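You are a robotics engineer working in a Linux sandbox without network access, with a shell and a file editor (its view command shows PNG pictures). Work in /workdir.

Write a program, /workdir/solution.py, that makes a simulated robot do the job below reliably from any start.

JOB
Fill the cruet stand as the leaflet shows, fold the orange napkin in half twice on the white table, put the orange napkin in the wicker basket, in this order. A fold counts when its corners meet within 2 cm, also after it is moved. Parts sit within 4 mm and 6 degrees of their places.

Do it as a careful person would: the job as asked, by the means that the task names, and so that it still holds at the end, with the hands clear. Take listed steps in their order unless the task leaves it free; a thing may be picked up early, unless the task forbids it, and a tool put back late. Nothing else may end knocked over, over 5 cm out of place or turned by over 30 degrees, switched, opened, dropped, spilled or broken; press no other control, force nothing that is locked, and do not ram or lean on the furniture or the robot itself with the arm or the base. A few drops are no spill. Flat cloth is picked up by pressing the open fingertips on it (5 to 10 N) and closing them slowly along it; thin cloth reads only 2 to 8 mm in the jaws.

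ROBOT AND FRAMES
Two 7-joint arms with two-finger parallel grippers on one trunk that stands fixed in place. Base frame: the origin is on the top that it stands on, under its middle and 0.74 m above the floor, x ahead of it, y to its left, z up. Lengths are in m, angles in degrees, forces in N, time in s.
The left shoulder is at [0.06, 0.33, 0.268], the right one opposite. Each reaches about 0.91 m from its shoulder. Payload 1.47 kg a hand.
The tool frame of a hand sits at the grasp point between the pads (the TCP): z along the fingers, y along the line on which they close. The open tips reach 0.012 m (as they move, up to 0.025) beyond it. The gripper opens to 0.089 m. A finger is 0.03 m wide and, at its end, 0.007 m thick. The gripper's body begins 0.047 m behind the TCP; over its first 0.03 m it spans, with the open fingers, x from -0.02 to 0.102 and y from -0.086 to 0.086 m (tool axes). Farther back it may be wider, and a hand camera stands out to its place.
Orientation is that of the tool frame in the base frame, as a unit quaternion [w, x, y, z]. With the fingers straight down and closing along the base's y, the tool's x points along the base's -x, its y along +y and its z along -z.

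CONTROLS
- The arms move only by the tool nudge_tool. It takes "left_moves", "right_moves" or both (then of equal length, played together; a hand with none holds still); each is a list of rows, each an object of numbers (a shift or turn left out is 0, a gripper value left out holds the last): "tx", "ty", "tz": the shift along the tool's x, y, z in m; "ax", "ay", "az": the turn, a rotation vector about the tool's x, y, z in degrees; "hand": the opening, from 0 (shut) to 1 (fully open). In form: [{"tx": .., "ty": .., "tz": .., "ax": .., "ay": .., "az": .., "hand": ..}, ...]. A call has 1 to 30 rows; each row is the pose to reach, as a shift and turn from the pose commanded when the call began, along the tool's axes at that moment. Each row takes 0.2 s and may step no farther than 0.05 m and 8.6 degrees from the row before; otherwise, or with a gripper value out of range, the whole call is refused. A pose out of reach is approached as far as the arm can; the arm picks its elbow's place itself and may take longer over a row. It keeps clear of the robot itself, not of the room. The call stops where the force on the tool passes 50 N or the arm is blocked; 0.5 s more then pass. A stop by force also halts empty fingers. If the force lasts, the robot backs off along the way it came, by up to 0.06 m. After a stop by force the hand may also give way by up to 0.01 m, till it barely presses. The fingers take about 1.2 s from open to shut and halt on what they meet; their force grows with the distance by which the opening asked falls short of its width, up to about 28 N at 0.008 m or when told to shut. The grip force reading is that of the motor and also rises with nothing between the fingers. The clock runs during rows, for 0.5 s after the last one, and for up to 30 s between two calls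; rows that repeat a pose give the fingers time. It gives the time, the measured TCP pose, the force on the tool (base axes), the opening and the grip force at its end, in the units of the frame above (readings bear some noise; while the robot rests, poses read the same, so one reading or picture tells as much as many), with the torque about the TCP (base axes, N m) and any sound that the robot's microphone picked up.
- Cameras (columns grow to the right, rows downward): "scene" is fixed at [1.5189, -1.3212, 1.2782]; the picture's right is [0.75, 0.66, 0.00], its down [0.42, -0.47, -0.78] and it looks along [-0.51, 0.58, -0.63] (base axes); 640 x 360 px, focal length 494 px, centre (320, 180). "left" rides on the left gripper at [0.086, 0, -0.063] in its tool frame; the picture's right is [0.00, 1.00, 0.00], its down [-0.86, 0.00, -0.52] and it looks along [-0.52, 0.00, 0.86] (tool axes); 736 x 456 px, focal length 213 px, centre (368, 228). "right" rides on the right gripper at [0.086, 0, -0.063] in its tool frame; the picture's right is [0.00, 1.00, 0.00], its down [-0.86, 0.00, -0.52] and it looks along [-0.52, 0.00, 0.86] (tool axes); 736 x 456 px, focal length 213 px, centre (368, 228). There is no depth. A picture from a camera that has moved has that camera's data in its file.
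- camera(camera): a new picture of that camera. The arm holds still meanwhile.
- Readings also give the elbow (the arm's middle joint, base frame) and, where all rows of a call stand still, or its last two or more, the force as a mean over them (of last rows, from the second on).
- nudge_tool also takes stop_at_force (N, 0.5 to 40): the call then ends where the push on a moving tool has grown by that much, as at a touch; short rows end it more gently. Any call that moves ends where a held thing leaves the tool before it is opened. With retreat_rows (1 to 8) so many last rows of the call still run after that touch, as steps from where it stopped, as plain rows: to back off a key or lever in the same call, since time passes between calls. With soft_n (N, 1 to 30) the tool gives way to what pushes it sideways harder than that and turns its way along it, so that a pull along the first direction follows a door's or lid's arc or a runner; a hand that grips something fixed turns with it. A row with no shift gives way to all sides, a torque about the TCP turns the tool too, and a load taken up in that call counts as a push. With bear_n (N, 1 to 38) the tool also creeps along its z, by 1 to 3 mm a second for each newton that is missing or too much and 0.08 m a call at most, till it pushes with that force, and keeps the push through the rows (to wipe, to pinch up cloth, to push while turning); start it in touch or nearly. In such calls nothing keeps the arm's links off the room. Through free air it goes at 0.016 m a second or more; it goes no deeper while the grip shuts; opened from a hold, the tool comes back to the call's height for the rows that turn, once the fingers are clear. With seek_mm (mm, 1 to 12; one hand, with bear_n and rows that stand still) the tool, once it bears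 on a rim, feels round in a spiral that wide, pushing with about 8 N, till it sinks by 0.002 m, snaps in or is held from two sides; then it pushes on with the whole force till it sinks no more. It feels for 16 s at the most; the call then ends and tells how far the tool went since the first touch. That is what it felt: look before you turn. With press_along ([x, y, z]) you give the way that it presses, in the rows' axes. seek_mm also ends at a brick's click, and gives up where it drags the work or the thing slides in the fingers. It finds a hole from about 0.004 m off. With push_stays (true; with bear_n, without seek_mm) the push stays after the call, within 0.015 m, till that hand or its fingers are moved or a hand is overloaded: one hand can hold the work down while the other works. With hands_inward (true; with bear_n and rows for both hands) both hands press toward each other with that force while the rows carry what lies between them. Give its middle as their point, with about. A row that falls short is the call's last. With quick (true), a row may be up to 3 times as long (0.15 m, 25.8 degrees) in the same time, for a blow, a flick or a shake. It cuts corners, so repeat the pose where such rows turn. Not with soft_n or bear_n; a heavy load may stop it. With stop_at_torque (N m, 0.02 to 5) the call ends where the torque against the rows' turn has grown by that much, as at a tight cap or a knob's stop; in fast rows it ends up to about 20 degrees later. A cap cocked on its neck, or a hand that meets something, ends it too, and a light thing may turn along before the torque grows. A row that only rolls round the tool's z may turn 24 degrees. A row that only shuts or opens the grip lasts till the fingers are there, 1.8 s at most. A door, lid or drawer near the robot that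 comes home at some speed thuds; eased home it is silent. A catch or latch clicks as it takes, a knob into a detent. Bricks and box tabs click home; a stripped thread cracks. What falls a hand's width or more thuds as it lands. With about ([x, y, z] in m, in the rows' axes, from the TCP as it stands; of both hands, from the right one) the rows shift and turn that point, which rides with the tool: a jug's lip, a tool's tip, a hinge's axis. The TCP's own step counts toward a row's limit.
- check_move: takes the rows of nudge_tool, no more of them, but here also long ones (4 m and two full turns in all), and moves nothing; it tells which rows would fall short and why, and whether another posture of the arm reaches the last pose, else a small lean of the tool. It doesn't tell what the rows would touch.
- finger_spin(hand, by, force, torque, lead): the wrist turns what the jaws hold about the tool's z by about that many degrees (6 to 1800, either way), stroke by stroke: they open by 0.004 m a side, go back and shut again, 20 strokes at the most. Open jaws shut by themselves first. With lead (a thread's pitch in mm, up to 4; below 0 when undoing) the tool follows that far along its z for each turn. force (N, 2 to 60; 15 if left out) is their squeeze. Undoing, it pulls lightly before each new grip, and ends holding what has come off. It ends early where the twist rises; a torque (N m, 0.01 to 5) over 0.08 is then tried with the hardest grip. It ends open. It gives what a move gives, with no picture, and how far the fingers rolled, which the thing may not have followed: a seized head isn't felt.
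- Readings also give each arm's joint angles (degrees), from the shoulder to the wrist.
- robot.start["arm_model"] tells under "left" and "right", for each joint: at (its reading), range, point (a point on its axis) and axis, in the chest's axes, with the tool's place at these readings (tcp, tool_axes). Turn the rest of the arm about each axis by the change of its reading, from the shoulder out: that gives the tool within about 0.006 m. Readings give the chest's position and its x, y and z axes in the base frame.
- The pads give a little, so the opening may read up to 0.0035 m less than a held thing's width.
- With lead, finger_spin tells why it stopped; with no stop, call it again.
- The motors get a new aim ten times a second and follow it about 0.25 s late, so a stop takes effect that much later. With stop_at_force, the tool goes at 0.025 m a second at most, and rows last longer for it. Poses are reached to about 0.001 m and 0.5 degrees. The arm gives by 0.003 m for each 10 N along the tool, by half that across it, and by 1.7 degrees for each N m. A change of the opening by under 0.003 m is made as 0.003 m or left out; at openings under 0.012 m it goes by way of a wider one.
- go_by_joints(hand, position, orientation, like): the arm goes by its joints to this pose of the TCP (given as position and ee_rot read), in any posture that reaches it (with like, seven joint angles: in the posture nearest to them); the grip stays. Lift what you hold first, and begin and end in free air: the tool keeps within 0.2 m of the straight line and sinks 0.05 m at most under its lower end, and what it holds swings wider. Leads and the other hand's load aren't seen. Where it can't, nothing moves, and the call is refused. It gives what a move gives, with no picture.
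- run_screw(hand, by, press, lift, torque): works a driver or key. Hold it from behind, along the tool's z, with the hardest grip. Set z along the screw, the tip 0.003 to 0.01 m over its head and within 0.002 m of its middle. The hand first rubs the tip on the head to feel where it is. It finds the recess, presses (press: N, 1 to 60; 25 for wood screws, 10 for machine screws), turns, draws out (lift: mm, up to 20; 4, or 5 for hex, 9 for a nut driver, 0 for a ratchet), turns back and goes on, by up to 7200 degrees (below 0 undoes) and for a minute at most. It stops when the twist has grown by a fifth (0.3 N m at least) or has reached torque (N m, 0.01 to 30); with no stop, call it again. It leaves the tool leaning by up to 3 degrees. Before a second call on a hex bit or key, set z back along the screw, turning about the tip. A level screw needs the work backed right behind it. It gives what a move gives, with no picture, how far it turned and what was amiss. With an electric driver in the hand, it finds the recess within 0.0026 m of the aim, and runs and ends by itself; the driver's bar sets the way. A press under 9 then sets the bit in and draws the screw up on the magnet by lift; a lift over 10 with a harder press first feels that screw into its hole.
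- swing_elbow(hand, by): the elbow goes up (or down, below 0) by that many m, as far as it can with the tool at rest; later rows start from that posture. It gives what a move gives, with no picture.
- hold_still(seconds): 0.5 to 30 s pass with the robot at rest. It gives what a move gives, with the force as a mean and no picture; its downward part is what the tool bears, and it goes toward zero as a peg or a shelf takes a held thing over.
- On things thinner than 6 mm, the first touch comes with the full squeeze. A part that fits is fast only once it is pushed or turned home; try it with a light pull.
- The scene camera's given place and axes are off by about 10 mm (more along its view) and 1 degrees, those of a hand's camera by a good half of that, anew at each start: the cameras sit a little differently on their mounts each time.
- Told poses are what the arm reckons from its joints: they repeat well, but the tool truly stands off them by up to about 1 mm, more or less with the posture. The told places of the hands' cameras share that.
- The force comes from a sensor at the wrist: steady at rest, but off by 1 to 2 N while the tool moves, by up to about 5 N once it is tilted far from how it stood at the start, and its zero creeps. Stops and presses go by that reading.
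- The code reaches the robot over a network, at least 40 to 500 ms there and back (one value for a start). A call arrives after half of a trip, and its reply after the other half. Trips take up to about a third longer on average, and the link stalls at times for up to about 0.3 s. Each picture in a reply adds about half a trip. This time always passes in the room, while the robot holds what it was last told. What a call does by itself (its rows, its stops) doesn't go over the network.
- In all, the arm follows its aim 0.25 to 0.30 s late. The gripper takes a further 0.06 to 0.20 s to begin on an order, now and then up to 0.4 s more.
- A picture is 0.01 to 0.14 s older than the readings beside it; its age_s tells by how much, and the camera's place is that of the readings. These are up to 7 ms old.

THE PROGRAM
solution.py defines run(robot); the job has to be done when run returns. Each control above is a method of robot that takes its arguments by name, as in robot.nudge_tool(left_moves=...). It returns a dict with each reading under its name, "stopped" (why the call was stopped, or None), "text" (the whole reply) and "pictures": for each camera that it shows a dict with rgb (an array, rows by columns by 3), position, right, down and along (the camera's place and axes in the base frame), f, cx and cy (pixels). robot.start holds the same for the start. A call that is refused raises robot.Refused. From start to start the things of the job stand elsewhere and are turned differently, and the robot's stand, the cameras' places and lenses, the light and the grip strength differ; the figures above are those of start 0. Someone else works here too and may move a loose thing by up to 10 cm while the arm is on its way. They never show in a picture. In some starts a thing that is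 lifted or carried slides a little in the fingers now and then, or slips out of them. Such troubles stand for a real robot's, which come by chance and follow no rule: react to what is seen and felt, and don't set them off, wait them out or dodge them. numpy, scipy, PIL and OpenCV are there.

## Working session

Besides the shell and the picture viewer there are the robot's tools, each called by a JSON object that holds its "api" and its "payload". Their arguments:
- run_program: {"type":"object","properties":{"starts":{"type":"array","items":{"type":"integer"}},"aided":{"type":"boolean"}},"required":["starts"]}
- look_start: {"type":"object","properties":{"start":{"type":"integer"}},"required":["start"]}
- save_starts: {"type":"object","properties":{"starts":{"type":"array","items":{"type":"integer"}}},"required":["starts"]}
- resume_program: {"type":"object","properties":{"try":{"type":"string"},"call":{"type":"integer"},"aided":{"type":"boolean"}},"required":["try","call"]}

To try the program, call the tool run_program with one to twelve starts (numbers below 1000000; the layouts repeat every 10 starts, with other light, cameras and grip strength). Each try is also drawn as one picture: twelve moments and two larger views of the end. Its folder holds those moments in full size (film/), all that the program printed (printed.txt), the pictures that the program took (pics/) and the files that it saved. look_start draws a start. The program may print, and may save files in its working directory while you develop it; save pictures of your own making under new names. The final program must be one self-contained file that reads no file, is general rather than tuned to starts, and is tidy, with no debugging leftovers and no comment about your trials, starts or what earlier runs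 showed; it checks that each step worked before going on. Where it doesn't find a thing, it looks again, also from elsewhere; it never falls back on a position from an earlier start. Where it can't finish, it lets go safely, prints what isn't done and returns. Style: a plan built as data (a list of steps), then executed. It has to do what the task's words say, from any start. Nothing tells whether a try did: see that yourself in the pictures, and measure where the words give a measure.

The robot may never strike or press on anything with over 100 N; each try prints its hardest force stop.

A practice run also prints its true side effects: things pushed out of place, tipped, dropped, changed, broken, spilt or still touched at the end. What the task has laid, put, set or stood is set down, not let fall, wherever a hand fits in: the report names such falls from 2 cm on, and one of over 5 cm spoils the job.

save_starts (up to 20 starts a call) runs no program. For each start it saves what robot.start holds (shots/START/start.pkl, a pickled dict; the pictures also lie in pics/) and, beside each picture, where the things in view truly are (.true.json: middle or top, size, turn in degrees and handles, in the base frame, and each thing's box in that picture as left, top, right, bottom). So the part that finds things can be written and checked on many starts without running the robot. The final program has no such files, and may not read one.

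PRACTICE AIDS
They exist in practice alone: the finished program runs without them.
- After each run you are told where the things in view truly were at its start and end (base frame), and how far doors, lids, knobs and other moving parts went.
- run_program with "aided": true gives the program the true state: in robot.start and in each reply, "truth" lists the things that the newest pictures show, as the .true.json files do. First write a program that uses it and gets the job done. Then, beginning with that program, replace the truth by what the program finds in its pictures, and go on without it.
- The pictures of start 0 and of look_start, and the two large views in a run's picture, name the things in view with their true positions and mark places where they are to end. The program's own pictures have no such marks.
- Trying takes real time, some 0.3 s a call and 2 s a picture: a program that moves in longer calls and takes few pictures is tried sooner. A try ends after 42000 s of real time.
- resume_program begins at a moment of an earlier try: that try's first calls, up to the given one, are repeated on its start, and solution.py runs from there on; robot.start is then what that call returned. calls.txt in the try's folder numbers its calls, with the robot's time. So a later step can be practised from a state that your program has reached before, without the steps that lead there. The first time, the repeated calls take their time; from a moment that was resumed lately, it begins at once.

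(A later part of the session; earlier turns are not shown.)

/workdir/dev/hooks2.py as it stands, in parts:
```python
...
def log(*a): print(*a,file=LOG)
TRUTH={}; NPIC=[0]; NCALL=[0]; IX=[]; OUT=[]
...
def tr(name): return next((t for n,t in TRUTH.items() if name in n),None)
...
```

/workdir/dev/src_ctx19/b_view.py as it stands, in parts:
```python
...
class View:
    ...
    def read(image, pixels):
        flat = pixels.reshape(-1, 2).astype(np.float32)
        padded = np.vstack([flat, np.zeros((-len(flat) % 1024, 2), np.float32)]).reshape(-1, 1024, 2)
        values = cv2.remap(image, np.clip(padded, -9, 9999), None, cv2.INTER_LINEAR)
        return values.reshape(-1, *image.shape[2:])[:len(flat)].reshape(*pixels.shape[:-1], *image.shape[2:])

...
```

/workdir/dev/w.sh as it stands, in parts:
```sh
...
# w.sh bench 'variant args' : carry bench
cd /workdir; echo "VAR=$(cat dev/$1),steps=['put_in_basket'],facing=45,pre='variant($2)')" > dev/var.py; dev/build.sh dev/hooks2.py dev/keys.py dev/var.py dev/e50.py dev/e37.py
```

{"api": "run_program", "payload": {"starts": [80,81,82,83,84,85,86,87,88,89], "aided": true}}

```text
start 80: the program ran to its end; ended at 424 s after 251 calls; force stops 0; side effects: basket napkin is still touched; picture: runs/090_start80/film.png
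truly, at the start (base frame, m): cruet stand middle [0.485, -0.145, 0.082], turned 90.0 degrees; table oil bottle middle [0.676, -0.338, 0.068], turned 81.0 degrees; green sauce bottle middle [0.765, -0.353, 0.068], turned 81.0 degrees; table vinegar bottle middle [0.587, -0.323, 0.068], turned 81.0 degrees; table salt shaker middle [0.629, -0.406, 0.037], turned 81.0 degrees; table pepper shaker middle [0.767, -0.429, 0.037], turned 81.0 degrees; table paprika shaker middle [0.56, -0.394, 0.037], turned 81.0 degrees; toothpick holder middle [0.698, -0.418, 0.037], turned 81.0 degrees; orange napkin middle [0.663, 0.375, 0.0], its own corners [[0.838, 0.196, 0.001], [0.839, 0.54, 0.001], [0.497, 0.547, 0.001], [0.496, 0.203, 0.001]], 100% lying open; white table top [0.39, -0.025, 0.0], turned 90.0 degrees; wicker basket inside top [0.7, 0.006, 0.004], turned 94.0 degrees; cruet leaflet middle [0.229, -0.368, 0.133], turned 86.0 degrees
truly, at the end (base frame, m): cruet stand middle [0.485, -0.145, 0.082], turned 90.0 degrees; table oil bottle middle [0.461, -0.217, 0.078], turned 81.0 degrees; green sauce bottle middle [0.461, -0.145, 0.078], turned 83.0 degrees; table vinegar bottle middle [0.461, -0.072, 0.078], turned 80.0 degrees; table salt shaker middle [0.526, -0.229, 0.047], turned 88.0 degrees; table pepper shaker middle [0.527, -0.173, 0.047], turned 93.0 degrees; table paprika shaker middle [0.527, -0.116, 0.047], turned 87.0 degrees; toothpick holder middle [0.528, -0.06, 0.047], turned 88.0 degrees; orange napkin middle [0.679, 0.302, 0.005], its own corners [[0.681, 0.415, 0.002], [0.682, 0.411, 0.001], [0.687, 0.411, 0.001], [0.672, 0.416, 0.001]], 24% lying open; white table top [0.39, -0.025, 0.0], turned 90.0 degrees; wicker basket inside top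 [0.7, 0.006, 0.004], turned 94.0 degrees; wicker basket middle [0.7, 0.006, 0.019], turned 94.0 degrees; cruet leaflet middle [0.229, -0.368, 0.133], turned 86.0 degrees; brown cruet tray middle [0.671, -0.37, 0.006], turned 81.0 degrees
truly, parts that move: burger press plunger slides from 0 (shut) to 85 (open) mm: -0 at the start, -0 to -0 on the way, -0 at the end; salad spinner basket turns from 0 (shut) to 360 (open) degrees: -0 at the start, -0 to -0 on the way, -0 at the end; salad spinner lid turns from 0 (shut) to 105 (open) degrees: -0 at the start, -0 to -0 on the way, -0 at the end; salad spinner crank turns from 0 (shut) to 360 (open) degrees: -0 at the start, -0 to -0 on the way, -0 at the end
Traceback (most recent call last):
  File "solution.py", line 1892, in run
    try: _run(robot)
         ~~~~^^^^^^^
  File "solution.py", line 1782, in run
    step.action(*step.arguments)
    ~~~~~~~~~~~^^^^^^^^^^^^^^^^^
  File "solution.py", line 1823, in wrapped
    try: r=old(self,*a,**k)
           ~~~^^^^^^^^^^^^^
  File "solution.py", line 1701, in put_in_basket
    if not self._take_corner():
           ~~~~~~~~~~~~~~~~~^^
  File "solution.py", line 1825, in wrapped
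    fn(self,r,*a,**k); return r
    ~~^^^^^^^^^^^^^^^
  File "solution.py", line 1883, in _
    def _(s,r): t=tr('wicker basket'); B0[0]=t and np.array(t['centre'][:2])
                                                            ~^^^^^^^^^^
KeyError: 'centre'

o 2.0 2.0  F1 R (-6,3) L (4,-3) | o 4.1  F2 (-6,8) (1,-6) (-3,-3) MAX 15 z 30 | o 3.1

start 81: the program ran to its end; ended at 449 s after 268 calls; force stops 0; side effects: basket napkin is still touched; picture: runs/090_start81/film.png
truly, at the start (base frame, m): cruet stand middle [0.485, -0.045, 0.082], turned 90.0 degrees; table oil bottle middle [0.684, -0.261, 0.068], turned 88.0 degrees; green sauce bottle middle [0.774, -0.265, 0.068], turned 88.0 degrees; table vinegar bottle middle [0.594, -0.257, 0.068], turned 88.0 degrees; table salt shaker middle [0.646, -0.334, 0.037], turned 88.0 degrees; table pepper shaker middle [0.785, -0.34, 0.037], turned 88.0 degrees; table paprika shaker middle [0.576, -0.331, 0.037], turned 88.0 degrees; toothpick holder middle [0.716, -0.337, 0.037], turned 88.0 degrees; orange napkin middle [0.612, 0.437, 0.0], its own corners [[0.8, 0.272, 0.001], [0.774, 0.615, 0.001], [0.433, 0.595, 0.001], [0.459, 0.252, 0.001]], 100% lying open; white table top [0.39, 0.075, 0.0], turned 90.0 degrees; wicker basket inside top [0.693, 0.087, 0.004], turned 91.0 degrees; cruet leaflet middle [0.27, -0.297, 0.133], turned 90.0 degrees; wicker basket middle [0.693, 0.087, 0.019], turned 91.0 degrees
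truly, at the end (base frame, m): cruet stand middle [0.485, -0.045, 0.082], turned 90.0 degrees; table oil bottle middle [0.461, -0.117, 0.078], turned 81.0 degrees; green sauce bottle middle [0.462, -0.045, 0.078], turned 82.0 degrees; table vinegar bottle middle [0.46, 0.027, 0.078], turned 80.0 degrees; table salt shaker middle [0.527, -0.129, 0.047], turned 88.0 degrees; table pepper shaker middle [0.528, -0.072, 0.047], turned 80.0 degrees; table paprika shaker middle [0.527, -0.016, 0.047], turned 87.0 degrees; toothpick holder middle [0.528, 0.04, 0.047], turned 88.0 degrees; orange napkin middle [0.685, 0.385, 0.005], its own corners [[0.695, 0.496, 0.005], [0.688, 0.49, 0.001], [0.698, 0.494, 0.001], [0.69, 0.5, 0.002]], 24% lying open; wicker basket inside top [0.693, 0.087, 0.004], turned 91.0 degrees; wicker basket middle [0.693, 0.087, 0.019], turned 91.0 degrees; cruet leaflet middle [0.27, -0.297, 0.133], turned 90.0 degrees; brown cruet tray middle [0.682, -0.294, 0.006], turned 88.0 degrees
truly, parts that move: burger press plunger slides from 0 (shut) to 85 (open) mm: -0 at the start, -0 to -0 on the way, -0 at the end; salad spinner basket turns from 0 (shut) to 360 (open) degrees: -0 at the start, -0 to -0 on the way, -0 at the end; salad spinner lid turns from 0 (shut) to 105 (open) degrees: -0 at the start, -0 to -0 on the way, -0 at the end
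Traceback (most recent call last):
  File "solution.py", line 1892, in run
    try: _run(robot)
         ~~~~^^^^^^^
  File "solution.py", line 1782, in run
    step.action(*step.arguments)
    ~~~~~~~~~~~^^^^^^^^^^^^^^^^^
  File "solution.py", line 1823, in wrapped
    try: r=old(self,*a,**k)
           ~~~^^^^^^^^^^^^^
  File "solution.py", line 1701, in put_in_basket
    if not self._take_corner():
           ~~~~~~~~~~~~~~~~~^^
  File "solution.py", line 1825, in wrapped
    fn(self,r,*a,**k); return r
    ~~^^^^^^^^^^^^^^^
  File "solution.py", line 1883, in _
    def _(s,r): t=tr('wicker basket'); B0[0]=t and np.array(t['centre'][:2])
                                                            ~^^^^^^^^^^
KeyError: 'centre'

peppe setdown peppe rim x1  o 2.3 2.0  F1 R (-2,5,9) L (9,-4) | o 4.0  F2 (1,5) (2,-5) (-8,-1) MAX 10 z 29 | o 4.0

start 82: the program ran to its end; ended at 387 s after 196 calls; force stops 0; side effects: none; picture: runs/090_start82/film.png
truly, at the start (base frame, m): cruet stand middle [0.485, -0.249, 0.082], turned 91.0 degrees; table oil bottle middle [0.639, -0.441, 0.068], turned 93.0 degrees; green sauce bottle middle [0.729, -0.436, 0.068], turned 93.0 degrees; table vinegar bottle middle [0.549, -0.446, 0.068], turned 93.0 degrees; table salt shaker middle [0.608, -0.518, 0.037], turned 93.0 degrees; table pepper shaker middle [0.748, -0.51, 0.037], turned 93.0 degrees; table paprika shaker middle [0.538, -0.521, 0.037], turned 93.0 degrees; toothpick holder middle [0.678, -0.514, 0.037], turned 93.0 degrees; orange napkin middle [0.619, 0.246, 0.0], its own corners [[0.805, 0.078, 0.001], [0.784, 0.421, 0.001], [0.442, 0.407, 0.001], [0.463, 0.064, 0.001]], 100% lying open; white table top [0.39, -0.125, 0.0], turned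 90.0 degrees; wicker basket inside top [0.699, -0.117, 0.004], turned 88.0 degrees; cruet leaflet middle [0.239, -0.46, 0.133], turned 93.0 degrees
truly, at the end (base frame, m): cruet stand middle [0.426, -0.254, 0.082], turned 90.0 degrees; table oil bottle middle [0.402, -0.325, 0.078], turned 104.0 degrees; green sauce bottle middle [0.402, -0.255, 0.078], turned 102.0 degrees; table vinegar bottle middle [0.402, -0.183, 0.078], turned 106.0 degrees; table salt shaker middle [0.468, -0.337, 0.047], turned 112.0 degrees; table pepper shaker middle [0.468, -0.282, 0.047], turned 108.0 degrees; table paprika shaker middle [0.468, -0.226, 0.047], turned 115.0 degrees; toothpick holder middle [0.468, -0.17, 0.047], turned 110.0 degrees; orange napkin middle [0.404, 0.154, 0.001], its own corners [[0.508, -0.068, 0.001], [0.605, 0.259, 0.001], [0.325, 0.371, 0.001], [0.192, 0.055, 0.001]], 98% lying open; white table top [0.39, -0.125, 0.0], turned 90.0 degrees; wicker basket inside top [0.699, -0.117, 0.004], turned 88.0 degrees; brown cruet tray middle [0.641, -0.474, 0.006], turned 93.0 degrees; cruet leaflet middle [0.239, -0.46, 0.133], turned 92.0 degrees
truly, parts that move: burger press plunger slides from 0 (shut) to 85 (open) mm: -0 at the start, -0 to -0 on the way, -0 at the end
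Could not fold the napkin in half: the napkin does not slide to where it is needed
Not done: fold the napkin in half; fold the napkin in half again; put the napkin in the basket

start 83: the program ran to its end; ended at 459 s after 250 calls; force stops 0; side effects: basket napkin is still touched; picture: runs/090_start83/film.png
truly, at the start (base frame, m): cruet stand middle [0.466, 0.052, 0.082], turned 91.0 degrees; table oil bottle middle [0.665, -0.169, 0.068], turned 87.0 degrees; green sauce bottle middle [0.755, -0.174, 0.068], turned 87.0 degrees; table vinegar bottle middle [0.575, -0.163, 0.068], turned 87.0 degrees; table salt shaker middle [0.626, -0.241, 0.037], turned 87.0 degrees; table pepper shaker middle [0.765, -0.25, 0.037], turned 87.0 degrees; table paprika shaker middle [0.556, -0.237, 0.037], turned 87.0 degrees; toothpick holder middle [0.696, -0.245, 0.037], turned 87.0 degrees; orange napkin middle [0.645, 0.561, 0.0], its own corners [[0.838, 0.401, 0.001], [0.802, 0.743, 0.001], [0.462, 0.714, 0.001], [0.497, 0.372, 0.001]], 100% lying open; white table top [0.39, 0.175, 0.0], turned 90.0 degrees; wicker basket inside top [0.71, 0.125, 0.004], turned 93.0 degrees
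truly, at the end (base frame, m): cruet stand middle [0.466, 0.052, 0.082], turned 91.0 degrees; table oil bottle middle [0.443, -0.02, 0.078], turned 73.0 degrees; green sauce bottle middle [0.443, 0.051, 0.078], turned 75.0 degrees; table vinegar bottle middle [0.441, 0.124, 0.078], turned 69.0 degrees; table salt shaker middle [0.509, -0.032, 0.047], turned 78.0 degrees; table pepper shaker middle [0.509, 0.024, 0.047], turned 81.0 degrees; table paprika shaker middle [0.508, 0.081, 0.047], turned 76.0 degrees; toothpick holder middle [0.508, 0.136, 0.047], turned 80.0 degrees; orange napkin middle [0.696, 0.419, 0.005], its own corners [[0.7, 0.531, 0.003], [0.691, 0.523, 0.001], [0.704, 0.529, 0.001], [0.694, 0.533, 0.002]], 24% lying open; wicker basket inside top [0.712, 0.125, 0.004], turned 93.0 degrees; wicker basket middle [0.712, 0.125, 0.019], turned 93.0 degrees; cruet leaflet middle [0.258, -0.163, 0.133], turned 97.0 degrees; brown cruet tray middle [0.663, -0.201, 0.006], turned 87.0 degrees
truly, parts that move: burger press plunger slides from 0 (shut) to 85 (open) mm: -0 at the start, -0 to -0 on the way, -0 at the end; salad spinner basket turns from 0 (shut) to 360 (open) degrees: -0 at the start, -0 to -0 on the way, -0 at the end; salad spinner lid turns from 0 (shut) to 105 (open) degrees: -0 at the start, -0 to -0 on the way, -0 at the end
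Traceback (most recent call last):
  File "solution.py", line 1892, in run
    try: _run(robot)
         ~~~~^^^^^^^
  File "solution.py", line 1782, in run
    step.action(*step.arguments)
    ~~~~~~~~~~~^^^^^^^^^^^^^^^^^
  File "solution.py", line 1823, in wrapped
    try: r=old(self,*a,**k)
           ~~~^^^^^^^^^^^^^
  File "solution.py", line 1701, in put_in_basket
    if not self._take_corner():
           ~~~~~~~~~~~~~~~~~^^
  File "solution.py", line 1825, in wrapped
    fn(self,r,*a,**k); return r
    ~~^^^^^^^^^^^^^^^
  File "solution.py", line 1883, in _
    def _(s,r): t=tr('wicker basket'); B0[0]=t and np.array(t['centre'][:2])
                                                            ~^^^^^^^^^^
KeyError: 'centre'

peppe rim x1  o 2.4 2.0  F1 R (-2,2) L (13,-5) | o 4.1  F2 (-1,8) (3,-2) (-9,4) MAX 13 z 29 | o 2.8

start 84: the program ran to its end; ended at 471 s after 258 calls; force stops 0; side effects: basket napkin is still touched; picture: runs/090_start84/film.png
truly, at the start (base frame, m): cruet stand middle [0.485, 0.005, 0.082], turned 90.0 degrees; table oil bottle middle [0.636, -0.18, 0.068], turned 98.0 degrees; green sauce bottle middle [0.725, -0.168, 0.068], turned 98.0 degrees; table vinegar bottle middle [0.547, -0.192, 0.068], turned 98.0 degrees; table salt shaker middle [0.611, -0.259, 0.037], turned 98.0 degrees; table pepper shaker middle [0.75, -0.241, 0.037], turned 98.0 degrees; table paprika shaker middle [0.542, -0.268, 0.037], turned 98.0 degrees; toothpick holder middle [0.68, -0.25, 0.037], turned 98.0 degrees; orange napkin middle [0.647, 0.527, 0.0], its own corners [[0.813, 0.34, 0.001], [0.83, 0.683, 0.001], [0.489, 0.707, 0.001], [0.472, 0.364, 0.001]], 100% lying open; white table top [0.39, 0.125, 0.0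], turned 90.0 degrees; wicker basket inside top [0.699, 0.159, 0.004], turned 95.0 degrees; cruet leaflet middle [0.252, -0.215, 0.133], turned 87.0 degrees
truly, at the end (base frame, m): cruet stand middle [0.485, 0.005, 0.082], turned 90.0 degrees; table oil bottle middle [0.46, -0.067, 0.078], turned 83.0 degrees; green sauce bottle middle [0.46, 0.005, 0.078], turned 84.0 degrees; table vinegar bottle middle [0.461, 0.078, 0.078], turned 82.0 degrees; table salt shaker middle [0.527, -0.078, 0.047], turned 90.0 degrees; table pepper shaker middle [0.527, -0.022, 0.047], turned 90.0 degrees; table paprika shaker middle [0.527, 0.034, 0.047], turned 97.0 degrees; toothpick holder middle [0.528, 0.089, 0.047], turned 90.0 degrees; orange napkin middle [0.674, 0.454, 0.005], its own corners [[0.668, 0.564, 0.003], [0.667, 0.562, 0.001], [0.673, 0.566, 0.001], [0.663, 0.568, 0.001]], 25% lying open; white table top [0.39, 0.125, 0.0], turned 90.0 degrees; wicker basket inside top [0.699, 0.159, 0.004], turned 95.0 degrees; wicker basket middle [0.699, 0.159, 0.019], turned 95.0 degrees; cruet leaflet middle [0.252, -0.215, 0.133], turned 87.0 degrees; brown cruet tray middle [0.64, -0.213, 0.006], turned 98.0 degrees
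truly, parts that move: burger press plunger slides from 0 (shut) to 85 (open) mm: -0 at the start, -0 to -0 on the way, -0 at the end; salad spinner basket turns from 0 (shut) to 360 (open) degrees: -0 at the start, -0 to -0 on the way, -0 at the end; salad spinner lid turns from 0 (shut) to 105 (open) degrees: -0 at the start, -0 to -0 on the way, -0 at the end
Traceback (most recent call last):
  File "solution.py", line 1892, in run
    try: _run(robot)
         ~~~~^^^^^^^
  File "solution.py", line 1782, in run
    step.action(*step.arguments)
    ~~~~~~~~~~~^^^^^^^^^^^^^^^^^
  File "solution.py", line 1823, in wrapped
    try: r=old(self,*a,**k)
           ~~~^^^^^^^^^^^^^
  File "solution.py", line 1701, in put_in_basket
    if not self._take_corner():
           ~~~~~~~~~~~~~~~~~^^
  File "solution.py", line 1825, in wrapped
    fn(self,r,*a,**k); return r
    ~~^^^^^^^^^^^^^^^
  File "solution.py", line 1883, in _
    def _(s,r): t=tr('wicker basket'); B0[0]=t and np.array(t['centre'][:2])
                                                            ~^^^^^^^^^^
KeyError: 'centre'

tooth rim x1  o 2.4 1.9  F1 R (-2,5) L (7,-3) | o 4.0  F2 (0,6) (6,-3) (-1,0) MAX 10 z 41 | o 3.2

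start 85: the program ran to its end; ended at 438 s after 257 calls; force stops 0; side effects: basket napkin is still touched; picture: runs/090_start85/film.png
truly, at the start (base frame, m): cruet stand middle [0.485, -0.095, 0.082], turned 90.0 degrees; table oil bottle middle [0.65, -0.292, 0.068], turned 80.0 degrees; green sauce bottle middle [0.739, -0.308, 0.068], turned 80.0 degrees; table vinegar bottle middle [0.562, -0.277, 0.068], turned 80.0 degrees; table salt shaker middle [0.603, -0.36, 0.037], turned 80.0 degrees; table pepper shaker middle [0.741, -0.384, 0.037], turned 80.0 degrees; table paprika shaker middle [0.534, -0.348, 0.037], turned 80.0 degrees; toothpick holder middle [0.672, -0.372, 0.037], turned 80.0 degrees; orange napkin middle [0.665, 0.389, 0.0], its own corners [[0.834, 0.204, 0.001], [0.846, 0.547, 0.001], [0.505, 0.566, 0.001], [0.492, 0.223, 0.001]], 100% lying open; white table top [0.39, 0.025, 0.0], turned 90.0 degrees; wicker basket inside top [0.706, -0.007, 0.004], turned 98.0 degrees; cruet leaflet middle [0.249, -0.326, 0.133], turned 100.0 degrees
truly, at the end (base frame, m): cruet stand middle [0.485, -0.095, 0.082], turned 90.0 degrees; table oil bottle middle [0.461, -0.167, 0.078], turned 77.0 degrees; green sauce bottle middle [0.461, -0.094, 0.078], turned 79.0 degrees; table vinegar bottle middle [0.462, -0.022, 0.078], turned 74.0 degrees; table salt shaker middle [0.528, -0.178, 0.047], turned 83.0 degrees; table pepper shaker middle [0.527, -0.124, 0.047], turned 84.0 degrees; table paprika shaker middle [0.526, -0.066, 0.047], turned 82.0 degrees; toothpick holder middle [0.527, -0.011, 0.047], turned 84.0 degrees; orange napkin middle [0.664, 0.286, 0.004], its own corners [[0.657, 0.398, 0.003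], [0.651, 0.393, 0.001], [0.659, 0.397, 0.001], [0.649, 0.398, 0.001]], 25% lying open; wicker basket inside top [0.706, -0.007, 0.004], turned 98.0 degrees; wicker basket middle [0.706, -0.007, 0.019], turned 98.0 degrees; cruet leaflet middle [0.249, -0.326, 0.133], turned 100.0 degrees; brown cruet tray middle [0.645, -0.325, 0.006], turned 80.0 degrees
truly, parts that move: burger press plunger slides from 0 (shut) to 85 (open) mm: -0 at the start, -0 to -0 on the way, -0 at the end; salad spinner basket turns from 0 (shut) to 360 (open) degrees: -0 at the start, -0 to -0 on the way, -0 at the end; salad spinner lid turns from 0 (shut) to 105 (open) degrees: -0 at the start, -0 to -0 on the way, -0 at the end; salad spinner crank turns from 0 (shut) to 360 (open) degrees: -0 at the start, -0 to -0 on the way, -0 at the end
Traceback (most recent call last):
  File "solution.py", line 1892, in run
    try: _run(robot)
         ~~~~^^^^^^^
  File "solution.py", line 1782, in run
    step.action(*step.arguments)
    ~~~~~~~~~~~^^^^^^^^^^^^^^^^^
  File "solution.py", line 1823, in wrapped
    try: r=old(self,*a,**k)
           ~~~^^^^^^^^^^^^^
  File "solution.py", line 1701, in put_in_basket
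    if not self._take_corner():
           ~~~~~~~~~~~~~~~~~^^
  File "solution.py", line 1825, in wrapped
    fn(self,r,*a,**k); return r
    ~~^^^^^^^^^^^^^^^
  File "solution.py", line 1883, in _
    def _(s,r): t=tr('wicker basket'); B0[0]=t and np.array(t['centre'][:2])
                                                            ~^^^^^^^^^^
KeyError: 'centre'

peppe rim x2  o 2.0 2.0  F1 R (-6,3,7) L (8,-4) | o 4.1  F2 (-4,7) (2,-2) (-7,2) MAX 10 z 33 | o 8.8

start 86: the program ran to its end; ended at 432 s after 272 calls; force stops 0; side effects: basket napkin is still touched; picture: runs/090_start86/film.png
truly, at the start (base frame, m): cruet stand middle [0.485, -0.145, 0.082], turned 90.0 degrees; table oil bottle middle [0.662, -0.338, 0.068], turned 80.0 degrees; green sauce bottle middle [0.75, -0.353, 0.068], turned 80.0 degrees; table vinegar bottle middle [0.573, -0.323, 0.068], turned 80.0 degrees; table salt shaker middle [0.615, -0.406, 0.037], turned 80.0 degrees; table pepper shaker middle [0.753, -0.429, 0.037], turned 80.0 degrees; table paprika shaker middle [0.546, -0.395, 0.037], turned 80.0 degrees; toothpick holder middle [0.684, -0.418, 0.037], turned 80.0 degrees; orange napkin middle [0.582, 0.348, 0.0], its own corners [[0.793, 0.213, 0.001], [0.716, 0.548, 0.001], [0.381, 0.478, 0.001], [0.458, 0.143, 0.001]], 100% lying open; white table top [0.39, -0.025, 0.0], turned 90.0 degrees; wicker basket inside top [0.693, -0.042, 0.004], turned 92.0 degrees; cruet leaflet middle [0.254, -0.394, 0.133], turned 90.0 degrees
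truly, at the end (base frame, m): cruet stand middle [0.485, -0.145, 0.082], turned 90.0 degrees; table oil bottle middle [0.461, -0.216, 0.078], turned 81.0 degrees; green sauce bottle middle [0.461, -0.146, 0.078], turned 82.0 degrees; table vinegar bottle middle [0.461, -0.073, 0.078], turned 80.0 degrees; table salt shaker middle [0.526, -0.228, 0.047], turned 88.0 degrees; table pepper shaker middle [0.526, -0.173, 0.047], turned 88.0 degrees; table paprika shaker middle [0.528, -0.117, 0.047], turned 87.0 degrees; toothpick holder middle [0.527, -0.062, 0.047], turned 88.0 degrees; orange napkin middle [0.682, 0.252, 0.005], its own corners [[0.684, 0.36, 0.003], [0.682, 0.362, 0.001], [0.693, 0.363, 0.002], [0.674, 0.362, 0.001]], 25% lying open; white table top [0.39, -0.025, 0.0], turned 90.0 degrees; wicker basket inside top [0.693, -0.042, 0.004], turned 92.0 degrees; wicker basket middle [0.693, -0.042, 0.019], turned 92.0 degrees; cruet leaflet middle [0.254, -0.394, 0.133], turned 90.0 degrees; brown cruet tray middle [0.656, -0.371, 0.006], turned 80.0 degrees
truly, parts that move: burger press plunger slides from 0 (shut) to 85 (open) mm: -0 at the start, -0 to -0 on the way, -0 at the end; take-away box inner wall turns from 90 (shut) to 0 (open) degrees: 0 at the start, 0 to 0 on the way, 0 at the end; salad spinner basket turns from 0 (shut) to 360 (open) degrees: -0 at the start, -0 to -0 on the way, -0 at the end; salad spinner lid turns from 0 (shut) to 105 (open) degrees: -0 at the start, -0 to -0 on the way, -0 at the end; salad spinner crank turns from 0 (shut) to 360 (open) degrees: -0 at the start, -0 to -0 on the way, -0 at the end
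Traceback (most recent call last):
  File "solution.py", line 1892, in run
    try: _run(robot)
         ~~~~^^^^^^^
  File "solution.py", line 1782, in run
    step.action(*step.arguments)
    ~~~~~~~~~~~^^^^^^^^^^^^^^^^^
  File "solution.py", line 1823, in wrapped
    try: r=old(self,*a,**k)
           ~~~^^^^^^^^^^^^^
  File "solution.py", line 1701, in put_in_basket
    if not self._take_corner():
           ~~~~~~~~~~~~~~~~~^^
  File "solution.py", line 1825, in wrapped
    fn(self,r,*a,**k); return r
    ~~^^^^^^^^^^^^^^^
  File "solution.py", line 1883, in _
    def _(s,r): t=tr('wicker basket'); B0[0]=t and np.array(t['centre'][:2])
                                                            ~^^^^^^^^^^
KeyError: 'centre'

vineg rim x1  tooth rim x4  o 2.0 2.3  F1 R (-9,0) L (10,-7) | o 4.3  F2 (-8,7) (6,-6) (-3,1) MAX 19 z 33 | o 4.1

start 87: the program ran to its end; ended at 457 s after 266 calls; force stops 0; side effects: basket napkin is still touched; picture: runs/090_start87/film.png
truly, at the start (base frame, m): cruet stand middle [0.485, -0.145, 0.082], turned 90.0 degrees; table oil bottle middle [0.654, -0.334, 0.068], turned 94.0 degrees; green sauce bottle middle [0.744, -0.328, 0.068], turned 94.0 degrees; table vinegar bottle middle [0.565, -0.341, 0.068], turned 94.0 degrees; table salt shaker middle [0.625, -0.412, 0.037], turned 94.0 degrees; table pepper shaker middle [0.764, -0.402, 0.037], turned 94.0 degrees; table paprika shaker middle [0.555, -0.416, 0.037], turned 94.0 degrees; toothpick holder middle [0.694, -0.407, 0.037], turned 94.0 degrees; orange napkin middle [0.653, 0.349, 0.0], its own corners [[0.836, 0.179, 0.001], [0.821, 0.522, 0.001], [0.479, 0.513, 0.001], [0.494, 0.17, 0.001]], 100% lying open; white table top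 [0.39, -0.025, 0.0], turned 90.0 degrees; wicker basket inside top [0.694, -0.009, 0.004], turned 88.0 degrees; cruet leaflet middle [0.227, -0.361, 0.133], turned 92.0 degrees
truly, at the end (base frame, m): cruet stand middle [0.485, -0.145, 0.082], turned 90.0 degrees; table oil bottle middle [0.46, -0.217, 0.078], turned 98.0 degrees; green sauce bottle middle [0.46, -0.145, 0.078], turned 93.0 degrees; table vinegar bottle middle [0.461, -0.073, 0.078], turned 96.0 degrees; table salt shaker middle [0.526, -0.229, 0.047], turned 102.0 degrees; table pepper shaker middle [0.527, -0.174, 0.047], turned 99.0 degrees; table paprika shaker middle [0.526, -0.118, 0.047], turned 103.0 degrees; toothpick holder middle [0.528, -0.061, 0.047], turned 100.0 degrees; orange napkin middle [0.705, 0.285, 0.005], its own corners [[0.718, 0.398, 0.003], [0.714, 0.393, 0.001], [0.722, 0.394, 0.002], [0.709, 0.399, 0.001]], 25% lying open; wicker basket inside top [0.694, -0.009, 0.004], turned 88.0 degrees; wicker basket middle [0.694, -0.009, 0.019], turned 88.0 degrees; brown cruet tray middle [0.657, -0.367, 0.006], turned 94.0 degrees; cruet leaflet middle [0.227, -0.361, 0.133], turned 92.0 degrees
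truly, parts that move: burger press plunger slides from 0 (shut) to 85 (open) mm: -0 at the start, -0 to -0 on the way, -0 at the end; salad spinner basket turns from 0 (shut) to 360 (open) degrees: -0 at the start, -0 to -0 on the way, -0 at the end; salad spinner lid turns from 0 (shut) to 105 (open) degrees: -0 at the start, -0 to -0 on the way, -0 at the end
Traceback (most recent call last):
  File "solution.py", line 1892, in run
    try: _run(robot)
         ~~~~^^^^^^^
  File "solution.py", line 1782, in run
    step.action(*step.arguments)
    ~~~~~~~~~~~^^^^^^^^^^^^^^^^^
  File "solution.py", line 1823, in wrapped
    try: r=old(self,*a,**k)
           ~~~^^^^^^^^^^^^^
  File "solution.py", line 1701, in put_in_basket
    if not self._take_corner():
           ~~~~~~~~~~~~~~~~~^^
  File "solution.py", line 1825, in wrapped
    fn(self,r,*a,**k); return r
    ~~^^^^^^^^^^^^^^^
  File "solution.py", line 1883, in _
    def _(s,r): t=tr('wicker basket'); B0[0]=t and np.array(t['centre'][:2])
                                                            ~^^^^^^^^^^
KeyError: 'centre'

oil b pick: stopped in row 5 (right hand): the held thing left the tool; the commanded pose is now the measured one o 2.0 2.3  F1 R (-7,3) L (7,-5) | o 4.3  F2 (-6,7) (1,-5) (-5,-1) MAX 13 z 30 | o 2.9

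start 88: the program ran to its end; ended at 545 s after 279 calls; force stops 0; side effects: basket napkin is still touched; picture: runs/090_start88/film.png
truly, at the start (base frame, m): cruet stand middle [0.472, -0.242, 0.082], turned 89.0 degrees; table oil bottle middle [0.676, -0.435, 0.068], turned 96.0 degrees; green sauce bottle middle [0.765, -0.425, 0.068], turned 96.0 degrees; table vinegar bottle middle [0.586, -0.445, 0.068], turned 96.0 degrees; table salt shaker middle [0.649, -0.514, 0.037], turned 96.0 degrees; table pepper shaker middle [0.788, -0.498, 0.037], turned 96.0 degrees; table paprika shaker middle [0.58, -0.521, 0.037], turned 96.0 degrees; toothpick holder middle [0.719, -0.506, 0.037], turned 96.0 degrees; orange napkin middle [0.638, 0.286, 0.0], its own corners [[0.808, 0.102, 0.001], [0.818, 0.445, 0.001], [0.477, 0.463, 0.001], [0.466, 0.119, 0.001]], 100% lying open; white table top [0.39, -0.125, 0.0], turned 90.0 degrees; wicker basket inside top [0.697, -0.11, 0.004], turned 100.0 degrees; cruet leaflet middle [0.269, -0.472, 0.133], turned 95.0 degrees
truly, at the end (base frame, m): cruet stand middle [0.472, -0.242, 0.082], turned 89.0 degrees; table oil bottle middle [0.446, -0.313, 0.078], turned 104.0 degrees; green sauce bottle middle [0.448, -0.24, 0.078], turned 101.0 degrees; table vinegar bottle middle [0.451, -0.169, 0.078], turned 107.0 degrees; table salt shaker middle [0.512, -0.327, 0.047], turned 113.0 degrees; table pepper shaker middle [0.513, -0.271, 0.047], turned 105.0 degrees; table paprika shaker middle [0.515, -0.214, 0.047], turned 116.0 degrees; toothpick holder middle [0.516, -0.16, 0.047], turned 110.0 degrees; orange napkin middle [0.645, 0.183, 0.004], its own corners [[0.637, 0.295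, 0.003], [0.63, 0.29, 0.001], [0.639, 0.295, 0.002], [0.627, 0.296, 0.002]], 26% lying open; white table top [0.39, -0.125, 0.0], turned 90.0 degrees; wicker basket inside top [0.697, -0.11, 0.004], turned 100.0 degrees; wicker basket middle [0.697, -0.11, 0.019], turned 100.0 degrees; cruet leaflet middle [0.269, -0.472, 0.133], turned 95.0 degrees; brown cruet tray middle [0.679, -0.468, 0.006], turned 96.0 degrees
truly, parts that move: burger press plunger slides from 0 (shut) to 85 (open) mm: -0 at the start, -0 to -0 on the way, -0 at the end; salad spinner basket turns from 0 (shut) to 360 (open) degrees: -0 at the start, -0 to -0 on the way, -0 at the end; salad spinner lid turns from 0 (shut) to 105 (open) degrees: -0 at the start, -0 to -0 on the way, -0 at the end; salad spinner crank turns from 0 (shut) to 360 (open) degrees: -0 at the start, -0 to -0 on the way, -0 at the end
Traceback (most recent call last):
  File "solution.py", line 1892, in run
    try: _run(robot)
         ~~~~^^^^^^^
  File "solution.py", line 1782, in run
    step.action(*step.arguments)
    ~~~~~~~~~~~^^^^^^^^^^^^^^^^^
  File "solution.py", line 1823, in wrapped
    try: r=old(self,*a,**k)
           ~~~^^^^^^^^^^^^^
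  File "solution.py", line 1701, in put_in_basket
    if not self._take_corner():
           ~~~~~~~~~~~~~~~~~^^
  File "solution.py", line 1825, in wrapped
    fn(self,r,*a,**k); return r
    ~~^^^^^^^^^^^^^^^
  File "solution.py", line 1883, in _
    def _(s,r): t=tr('wicker basket'); B0[0]=t and np.array(t['centre'][:2])
                                                            ~^^^^^^^^^^
KeyError: 'centre'

peppe setdown papri rim x4  o 2.0 2.5  F1 R (-4,2) L (10,-4) | o 3.9  F2 (-5,10) (2,-1) (-7,4) MAX 13 z 30 | o 10.4

start 89: the program ran to its end; ended at 517 s after 295 calls; force stops 0; side effects: basket napkin is still touched; picture: runs/090_start89/film.png
truly, at the start (base frame, m): cruet stand middle [0.464, -0.236, 0.082], turned 92.0 degrees; table oil bottle middle [0.669, -0.44, 0.068], turned 94.0 degrees; green sauce bottle middle [0.759, -0.433, 0.068], turned 94.0 degrees; table vinegar bottle middle [0.579, -0.446, 0.068], turned 94.0 degrees; table salt shaker middle [0.639, -0.517, 0.037], turned 94.0 degrees; table pepper shaker middle [0.779, -0.507, 0.037], turned 94.0 degrees; table paprika shaker middle [0.57, -0.522, 0.037], turned 94.0 degrees; toothpick holder middle [0.709, -0.512, 0.037], turned 94.0 degrees; orange napkin middle [0.611, 0.243, 0.0], its own corners [[0.772, 0.051, 0.001], [0.798, 0.394, 0.001], [0.458, 0.427, 0.001], [0.432, 0.084, 0.001]], 100% lying open; white table top [0.39, -0.125, 0.0], turned 90.0 degrees; wicker basket inside top [0.706, -0.089, 0.004], turned 88.0 degrees; cruet leaflet middle [0.261, -0.465, 0.133], turned 93.0 degrees
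truly, at the end (base frame, m): cruet stand middle [0.465, -0.235, 0.082], turned 91.0 degrees; table oil bottle middle [0.443, -0.307, 0.078], turned 106.0 degrees; green sauce bottle middle [0.441, -0.235, 0.078], turned 104.0 degrees; table vinegar bottle middle [0.439, -0.164, 0.078], turned 108.0 degrees; table salt shaker middle [0.51, -0.318, 0.047], turned 113.0 degrees; table pepper shaker middle [0.508, -0.262, 0.047], turned 106.0 degrees; table paprika shaker middle [0.507, -0.206, 0.047], turned 118.0 degrees; toothpick holder middle [0.505, -0.15, 0.047], turned 123.0 degrees; orange napkin middle [0.715, 0.206, 0.004], its own corners [[0.723, 0.317, 0.003], [0.717, 0.313, 0.001], [0.724, 0.317, 0.001], [0.719, 0.32, 0.001]], 25% lying open; wicker basket inside top [0.706, -0.089, 0.004], turned 88.0 degrees; wicker basket middle [0.706, -0.089, 0.019], turned 88.0 degrees; cruet leaflet middle [0.261, -0.465, 0.133], turned 93.0 degrees; brown cruet tray middle [0.671, -0.473, 0.006], turned 94.0 degrees
truly, parts that move: burger press plunger slides from 0 (shut) to 85 (open) mm: -0 at the start, -0 to -0 on the way, -0 at the end; salad spinner basket turns from 0 (shut) to 360 (open) degrees: -0 at the start, -0 to -0 on the way, -0 at the end; salad spinner lid turns from 0 (shut) to 105 (open) degrees: -0 at the start, -0 to -0 on the way, -0 at the end
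Traceback (most recent call last):
  File "solution.py", line 1892, in run
    try: _run(robot)
         ~~~~^^^^^^^
  File "solution.py", line 1782, in run
    step.action(*step.arguments)
    ~~~~~~~~~~~^^^^^^^^^^^^^^^^^
  File "solution.py", line 1823, in wrapped
    try: r=old(self,*a,**k)
           ~~~^^^^^^^^^^^^^
  File "solution.py", line 1701, in put_in_basket
    if not self._take_corner():
           ~~~~~~~~~~~~~~~~~^^
  File "solution.py", line 1825, in wrapped
    fn(self,r,*a,**k); return r
    ~~^^^^^^^^^^^^^^^
  File "solution.py", line 1883, in _
    def _(s,r): t=tr('wicker basket'); B0[0]=t and np.array(t['centre'][:2])
                                                            ~^^^^^^^^^^
KeyError: 'centre'

peppe setdown papri rim x2  tooth rim x4  o 2.0 2.0  F1 R (-3,4) L (8,-1) | o 4.1  F2 (-1,5) (2,-1) (-6,1) MAX 8 z 33 | o 2.8
```

```bash
cd /workdir; python - <<'E'
s=open('dev/hooks2.py').read()
s=s.replace("t=tr('wicker basket')","t=TRUTH.get('wicker basket')")
s=s.replace("            fn(self,r,*a,**k); return r","            try: fn(self,r,*a,**k)\n            except Exception as e: log('## HOOKERR',name,repr(e))\n            return r")
open('dev/hooks2.py','w').write(s)
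E
grep -n "##\|fold_once" runs/090_start82/log.txt | tail -75 | cut -c1-215 | sed 's/ M\[.*J/ J/' | grep -v "rise\|glide"
```

```text
26:## mounts {'scene': [0.0, 0.0, 0.0, 0.0, 0.0, 0.0], 'left': [-0.2, -3.4, 6.4, 2.6, -2.5, 8.3], 'right': [-3.2, 2.0, 7.7, -5.8, -12.6, 10.7]} [ 0.42470874 -0.25363512  0.39698844] (0,0)
39:## pick oil bottle (-1,0) 0.004 lean [0. 0.]
42:## stand (0,0) -0.6 held (1,0) 0
58:## pick green sauce bottle (0,1) 0.004 lean [-0.  0.]
61:## stand (0,0) 0.4 held (2,-1) 1
77:## pick vinegar bottle (-1,1) 0.004 lean [-0. -0.]
80:## stand (0,0) 0.4 held (0,-1) 0
96:## pick salt shaker (0,0) 0.004 lean [0. 0.]
99:## stand (0,0) 0.4 held (0,0) 0
115:## pick pepper shaker (1,0) 0.004 lean [-8.  2.]
118:## stand (0,0) 0.4 held (0,1) 0
134:## pick paprika shaker (0,0) 0.004 lean [-0. -0.]
137:## stand (0,0) 0.4 held (1,0) 0
153:## pick toothpick holder (-1,0) 0.004 lean [-0.  0.]
156:## stand (0,0) 0.4 held (1,1) 0
165:150 pic v039 left fold_once/see_basket/search
166:151 pic v040 scene fold_once/see_basket/search
168:153 pic v041 left fold_once/see_basket/look_down
169:154 pic v042 left fold_once/see/search
171:156 pic v043 left fold_once/see/look_down
172:## see [0.619 0.247] 2.4 [0.352 0.347] ['(0,2)', '(1,0)', '(-3,3)', '(0,0)'] edge 0.4750000000000003 own [[0.463, 0.064, 0.001], [0.442, 0.407, 0.001], [0.805, 0.078, 0.001], [0.784, 0.421, 0.001]]
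173:## bench [  0.40882736   0.15496129 -25.29367191]
175:158 319.8 fold_once/bring/slide   L4 [0.6186, 0.2468, 0.0497] F[-0.7, 0.9, 0.0] J[18.1, 31.7, -10.8, 105.2, 8.7, 43.8, 6.5]  
176:159 321.5 fold_once/bring/slide   L4 [0.6188, 0.2465, 0.024] F[-0.2, 0.6, -0.2] J[17.9, 34.8, -10.4, 104.9, 9.0, 41.5, 6.4]  
177:160 323.3 fold_once/bring/slide/settle  {'bear_n': 5} L4 [0.6199, 0.2462, 0.0199] F[-0.7, 0.3, 4.7] J[17.8, 35.3, -10.2, 104.9, 9.1, 40.6, 6.3]  
178:161 326.8 fold_once/bring/slide  {'bear_n': 5} L13 [0.3656, 0.2013, 0.0195] F[1.4, 0.8, 6.4] J[31.9, 1.8, -8.9, 157.6, 0.8, 20.5, 26.2]  
179:162 328.9 fold_once/bring/slide  {'bear_n': 5} L6 [0.4065, 0.1552, 0.0199] F[-1.1, 1.3, 4.5] J[31.1, 9.9, -4.1, 146.0, 1.4, 24.2, 2.0]  
183:166 pic v044 left fold_once/bring/see/look_down
184:## see [0.408 0.161] -18.7 [0.347 0.342] ['(0,2)', '(-1,1)', '(-2,3)', '(0,-1)'] edge 0.4750000000000003 own [[0.196, 0.05, 0.001], [0.312, 0.372, 0.001], [0.52, -0.06, 0.001], [0.606, 0.273, 0.001]]
186:168 340.2 fold_once/bring/slide   L4 [0.4093, 0.1606, 0.0509] F[-0.4, 0.6, 0.4] J[26.2, 4.3, -0.3, 145.8, -0.3, 29.8, 19.7]  
187:169 342.0 fold_once/bring/slide   L4 [0.4083, 0.1614, 0.0248] F[-0.5, 0.5, 0.0] J[26.1, 8.7, -0.2, 146.4, -0.4, 24.9, 19.2]  
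188:170 343.6 fold_once/bring/slide/settle  {'bear_n': 5} L4 [0.4094, 0.1607, 0.02] F[-1.6, 1.3, 6.0] J[26.0, 9.8, -0.1, 146.2, -0.2, 23.9, 19.1]  
189:171 344.7 fold_once/bring/slide  {'bear_n': 5} L1 [0.4082, 0.1582, 0.0198] F[-0.3, 1.4, 4.4] J[25.8, 9.8, 0.5, 146.2, -0.3, 23.9, 16.7]  
190:172 345.8 fold_once/bring/slide  {'bear_n': 5} L1 [0.4091, 0.1561, 0.0198] F[-1.1, 1.4, 6.4] J[25.3, 10.2, 1.1, 145.4, -0.2, 24.7, 13.2]  
194:176 pic v045 left fold_once/bring/see/look_down
195:## see [0.412 0.158] -19.9 [0.346 0.34 ] ['(1,3)', '(-1,1)', '(-1,3)', '(0,-2)'] edge 0.4750000000000003 own [[0.196, 0.052, 0.001], [0.323, 0.37, 0.001], [0.518, -0.064, 0.001], [0.606, 0.269, 0.001]]
197:178 357.3 fold_once/bring/slide   L4 [0.4116, 0.1582, 0.0503] F[-0.1, 0.6, 0.1] J[21.3, 5.0, 4.7, 145.1, -1.4, 30.1, 20.0]  
198:179 359.0 fold_once/bring/slide   L4 [0.411, 0.1581, 0.0249] F[0.1, 0.4, -0.1] J[20.9, 9.2, 4.8, 145.7, -0.9, 25.0, 19.3]  
199:180 360.7 fold_once/bring/slide/settle  {'bear_n': 5} L4 [0.4119, 0.1581, 0.0197] F[-1.4, 0.7, 5.5] J[21.2, 10.3, 4.6, 145.6, -1.6, 24.0, 20.1]  
200:181 361.8 fold_once/bring/slide  {'bear_n': 5} L1 [0.411, 0.1563, 0.0198] F[0.0, 0.9, 4.3] J[21.2, 10.4, 4.9, 145.4, -2.4, 24.4, 18.1]  
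201:182 362.9 fold_once/bring/slide  {'bear_n': 5} L1 [0.409, 0.155, 0.0197] F[0.3, 1.2, 5.4] J[20.9, 10.1, 5.4, 145.9, -2.5, 23.8, 15.6]  
205:186 pic v046 left fold_once/bring/see/look_down
206:## see [0.409 0.156] -20.8 [0.343 0.341] ['(0,3)', '(0,0)', '(-1,4)', '(0,-1)'] edge 0.4750000000000003 own [[0.193, 0.053, 0.001], [0.324, 0.371, 0.001], [0.51, -0.067, 0.001], [0.605, 0.261, 0.001]]
208:188 374.0 fold_once/bring/slide   L4 [0.4079, 0.1565, 0.0493] F[-0.2, 0.9, 0.2] J[17.8, 4.7, 8.5, 145.7, -1.0, 29.6, 19.8]  
209:189 375.7 fold_once/bring/slide   L4 [0.4088, 0.1559, 0.0255] F[-0.2, 0.5, -0.2] J[18.0, 9.0, 8.1, 145.9, -2.6, 25.1, 20.4]  
210:190 377.4 fold_once/bring/slide/settle  {'bear_n': 5} L4 [0.4097, 0.1554, 0.02] F[-1.3, 1.0, 6.3] J[18.3, 10.3, 7.8, 145.7, -3.4, 24.0, 21.1]  
211:191 378.5 fold_once/bring/slide  {'bear_n': 5} L1 [0.4094, 0.1554, 0.0201] F[0.4, 0.7, 3.7] J[18.2, 10.2, 7.9, 145.6, -3.8, 24.2, 19.7]  
212:192 379.6 fold_once/bring/slide  {'bear_n': 5} L1 [0.4086, 0.1556, 0.0197] F[-0.2, 0.8, 5.6] J[17.4, 10.2, 8.5, 145.8, -3.3, 24.1, 16.5]  
216:196 pic v047 left fold_once/bring/see/look_down
217:## see [0.408 0.156] -21.3 [0.343 0.341] ['(0,2)', '(0,0)', '(-1,3)', '(0,-1)'] edge 0.4750000000000003 own [[0.192, 0.055, 0.001], [0.325, 0.371, 0.001], [0.508, -0.068, 0.001], [0.605, 0.259, 0.001]]
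218:## TROUBLE fold_once the napkin does not slide to where it is needed
```

```bash
cd /workdir/dev; python t58.py 090_start82 43 44 45 47; cat t58.py; cd ..; python - <<'E'
import glob,re,numpy as np
for f in sorted(glob.glob('runs/09[0]*/log.txt')+glob.glob('runs/08[79]*/log.txt')):
    o=[];on=False
    for l in open(f):
        if l.startswith('## bench'):
            b=[float(x) for x in re.findall(r'-?\d+\.?\d*(?:e[-+]?\d+)?',l[8:])]; on=True; o.append('goal %.0f from %.0f:'%(b[2],last))
        m=re.match(r'## see \[(.*?)\] (\S+) .*own (.*)',l)
        if m:
            last=float(m[2]); C=np.array(eval(m[3]))[:,:2]
            if on:
                e=[np.linalg.norm(C[i]-C[j]) for i,j in ((0,1),(1,3),(3,2),(2,0))]
                o.append('%.1f(%d)'%(last,1000*min(e)))
        if 'take' in l: 
            if on: break
    print(f[5:-8].replace('_start',':'),*o,end=' | ')
E
```

```text
from ds import *
run=sys.argv[1]; ns=map(int,sys.argv[2:])
L=[cv2.resize(load(run,n)['pic']['rgb'][...,::-1],(490,304),interpolation=cv2.INTER_AREA) for n in ns]
while len(L)%3: L.append(L[-1]*0)
cv2.imwrite('/tmp/a.png',np.vstack([np.hstack(L[i:i+3]) for i in range(0,len(L),3)]))
087:50 goal -25 from -1: -23.4(337) | 087:51 goal -28 from 3: -28.1(336) | 087:52 goal -25 from 3: -20.9(335) -22.9(336) | 087:53 goal -15 from 5: -15.6(337) | 087:54 goal -20 from -4: -19.6(338) | 087:55 | 087:56 goal -25 from 12: -21.3(337) -22.2(338) | 087:57 goal -24 from 1: -21.7(335) | 087:58 | 087:59 goal -24 from -6: -18.4(322) -20.6(320) -21.3(323) | 089:60 goal -25 from -1: -24.6(336) | 089:61 goal -28 from 3: -25.3(336) | 089:62 goal -25 from 2: -24.5(336) | 089:63 goal -15 from 5: -15.2(336) | 089:64 goal -21 from -4: -20.2(336) | 089:68 goal -29 from -3: -27.1(336) | 089:70 goal -25 from -1: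 -23.4(336) | 089:71 goal -28 from 3: -27.4(337) | 089:72 goal -26 from 2: -21.8(332) -22.6(330) | 089:73 goal -15 from 5: -15.8(334) | 089:74 goal -21 from -4: -20.8(338) | 089:78 goal -28 from -3: -28.0(337) | 090:80 goal -25 from -1: -23.2(331) | 090:81 goal -28 from 3: -26.9(337) | 090:82 goal -25 from 2: -18.7(310) -19.9(300) -20.8(301) -21.3(301) | 090:83 goal -15 from 5: -14.8(337) | 090:84 goal -20 from -4: -19.9(336) | 090:85 goal -30 from -3: -26.2(335) | 090:86 goal -25 from 12: -21.4(334) | 090:87 goal -24 from 1: -23.0(337) | 090:88 goal -29 from -3: -27.9(335) | 090:89 goal -25 from -6: -22.5(334) | 
```

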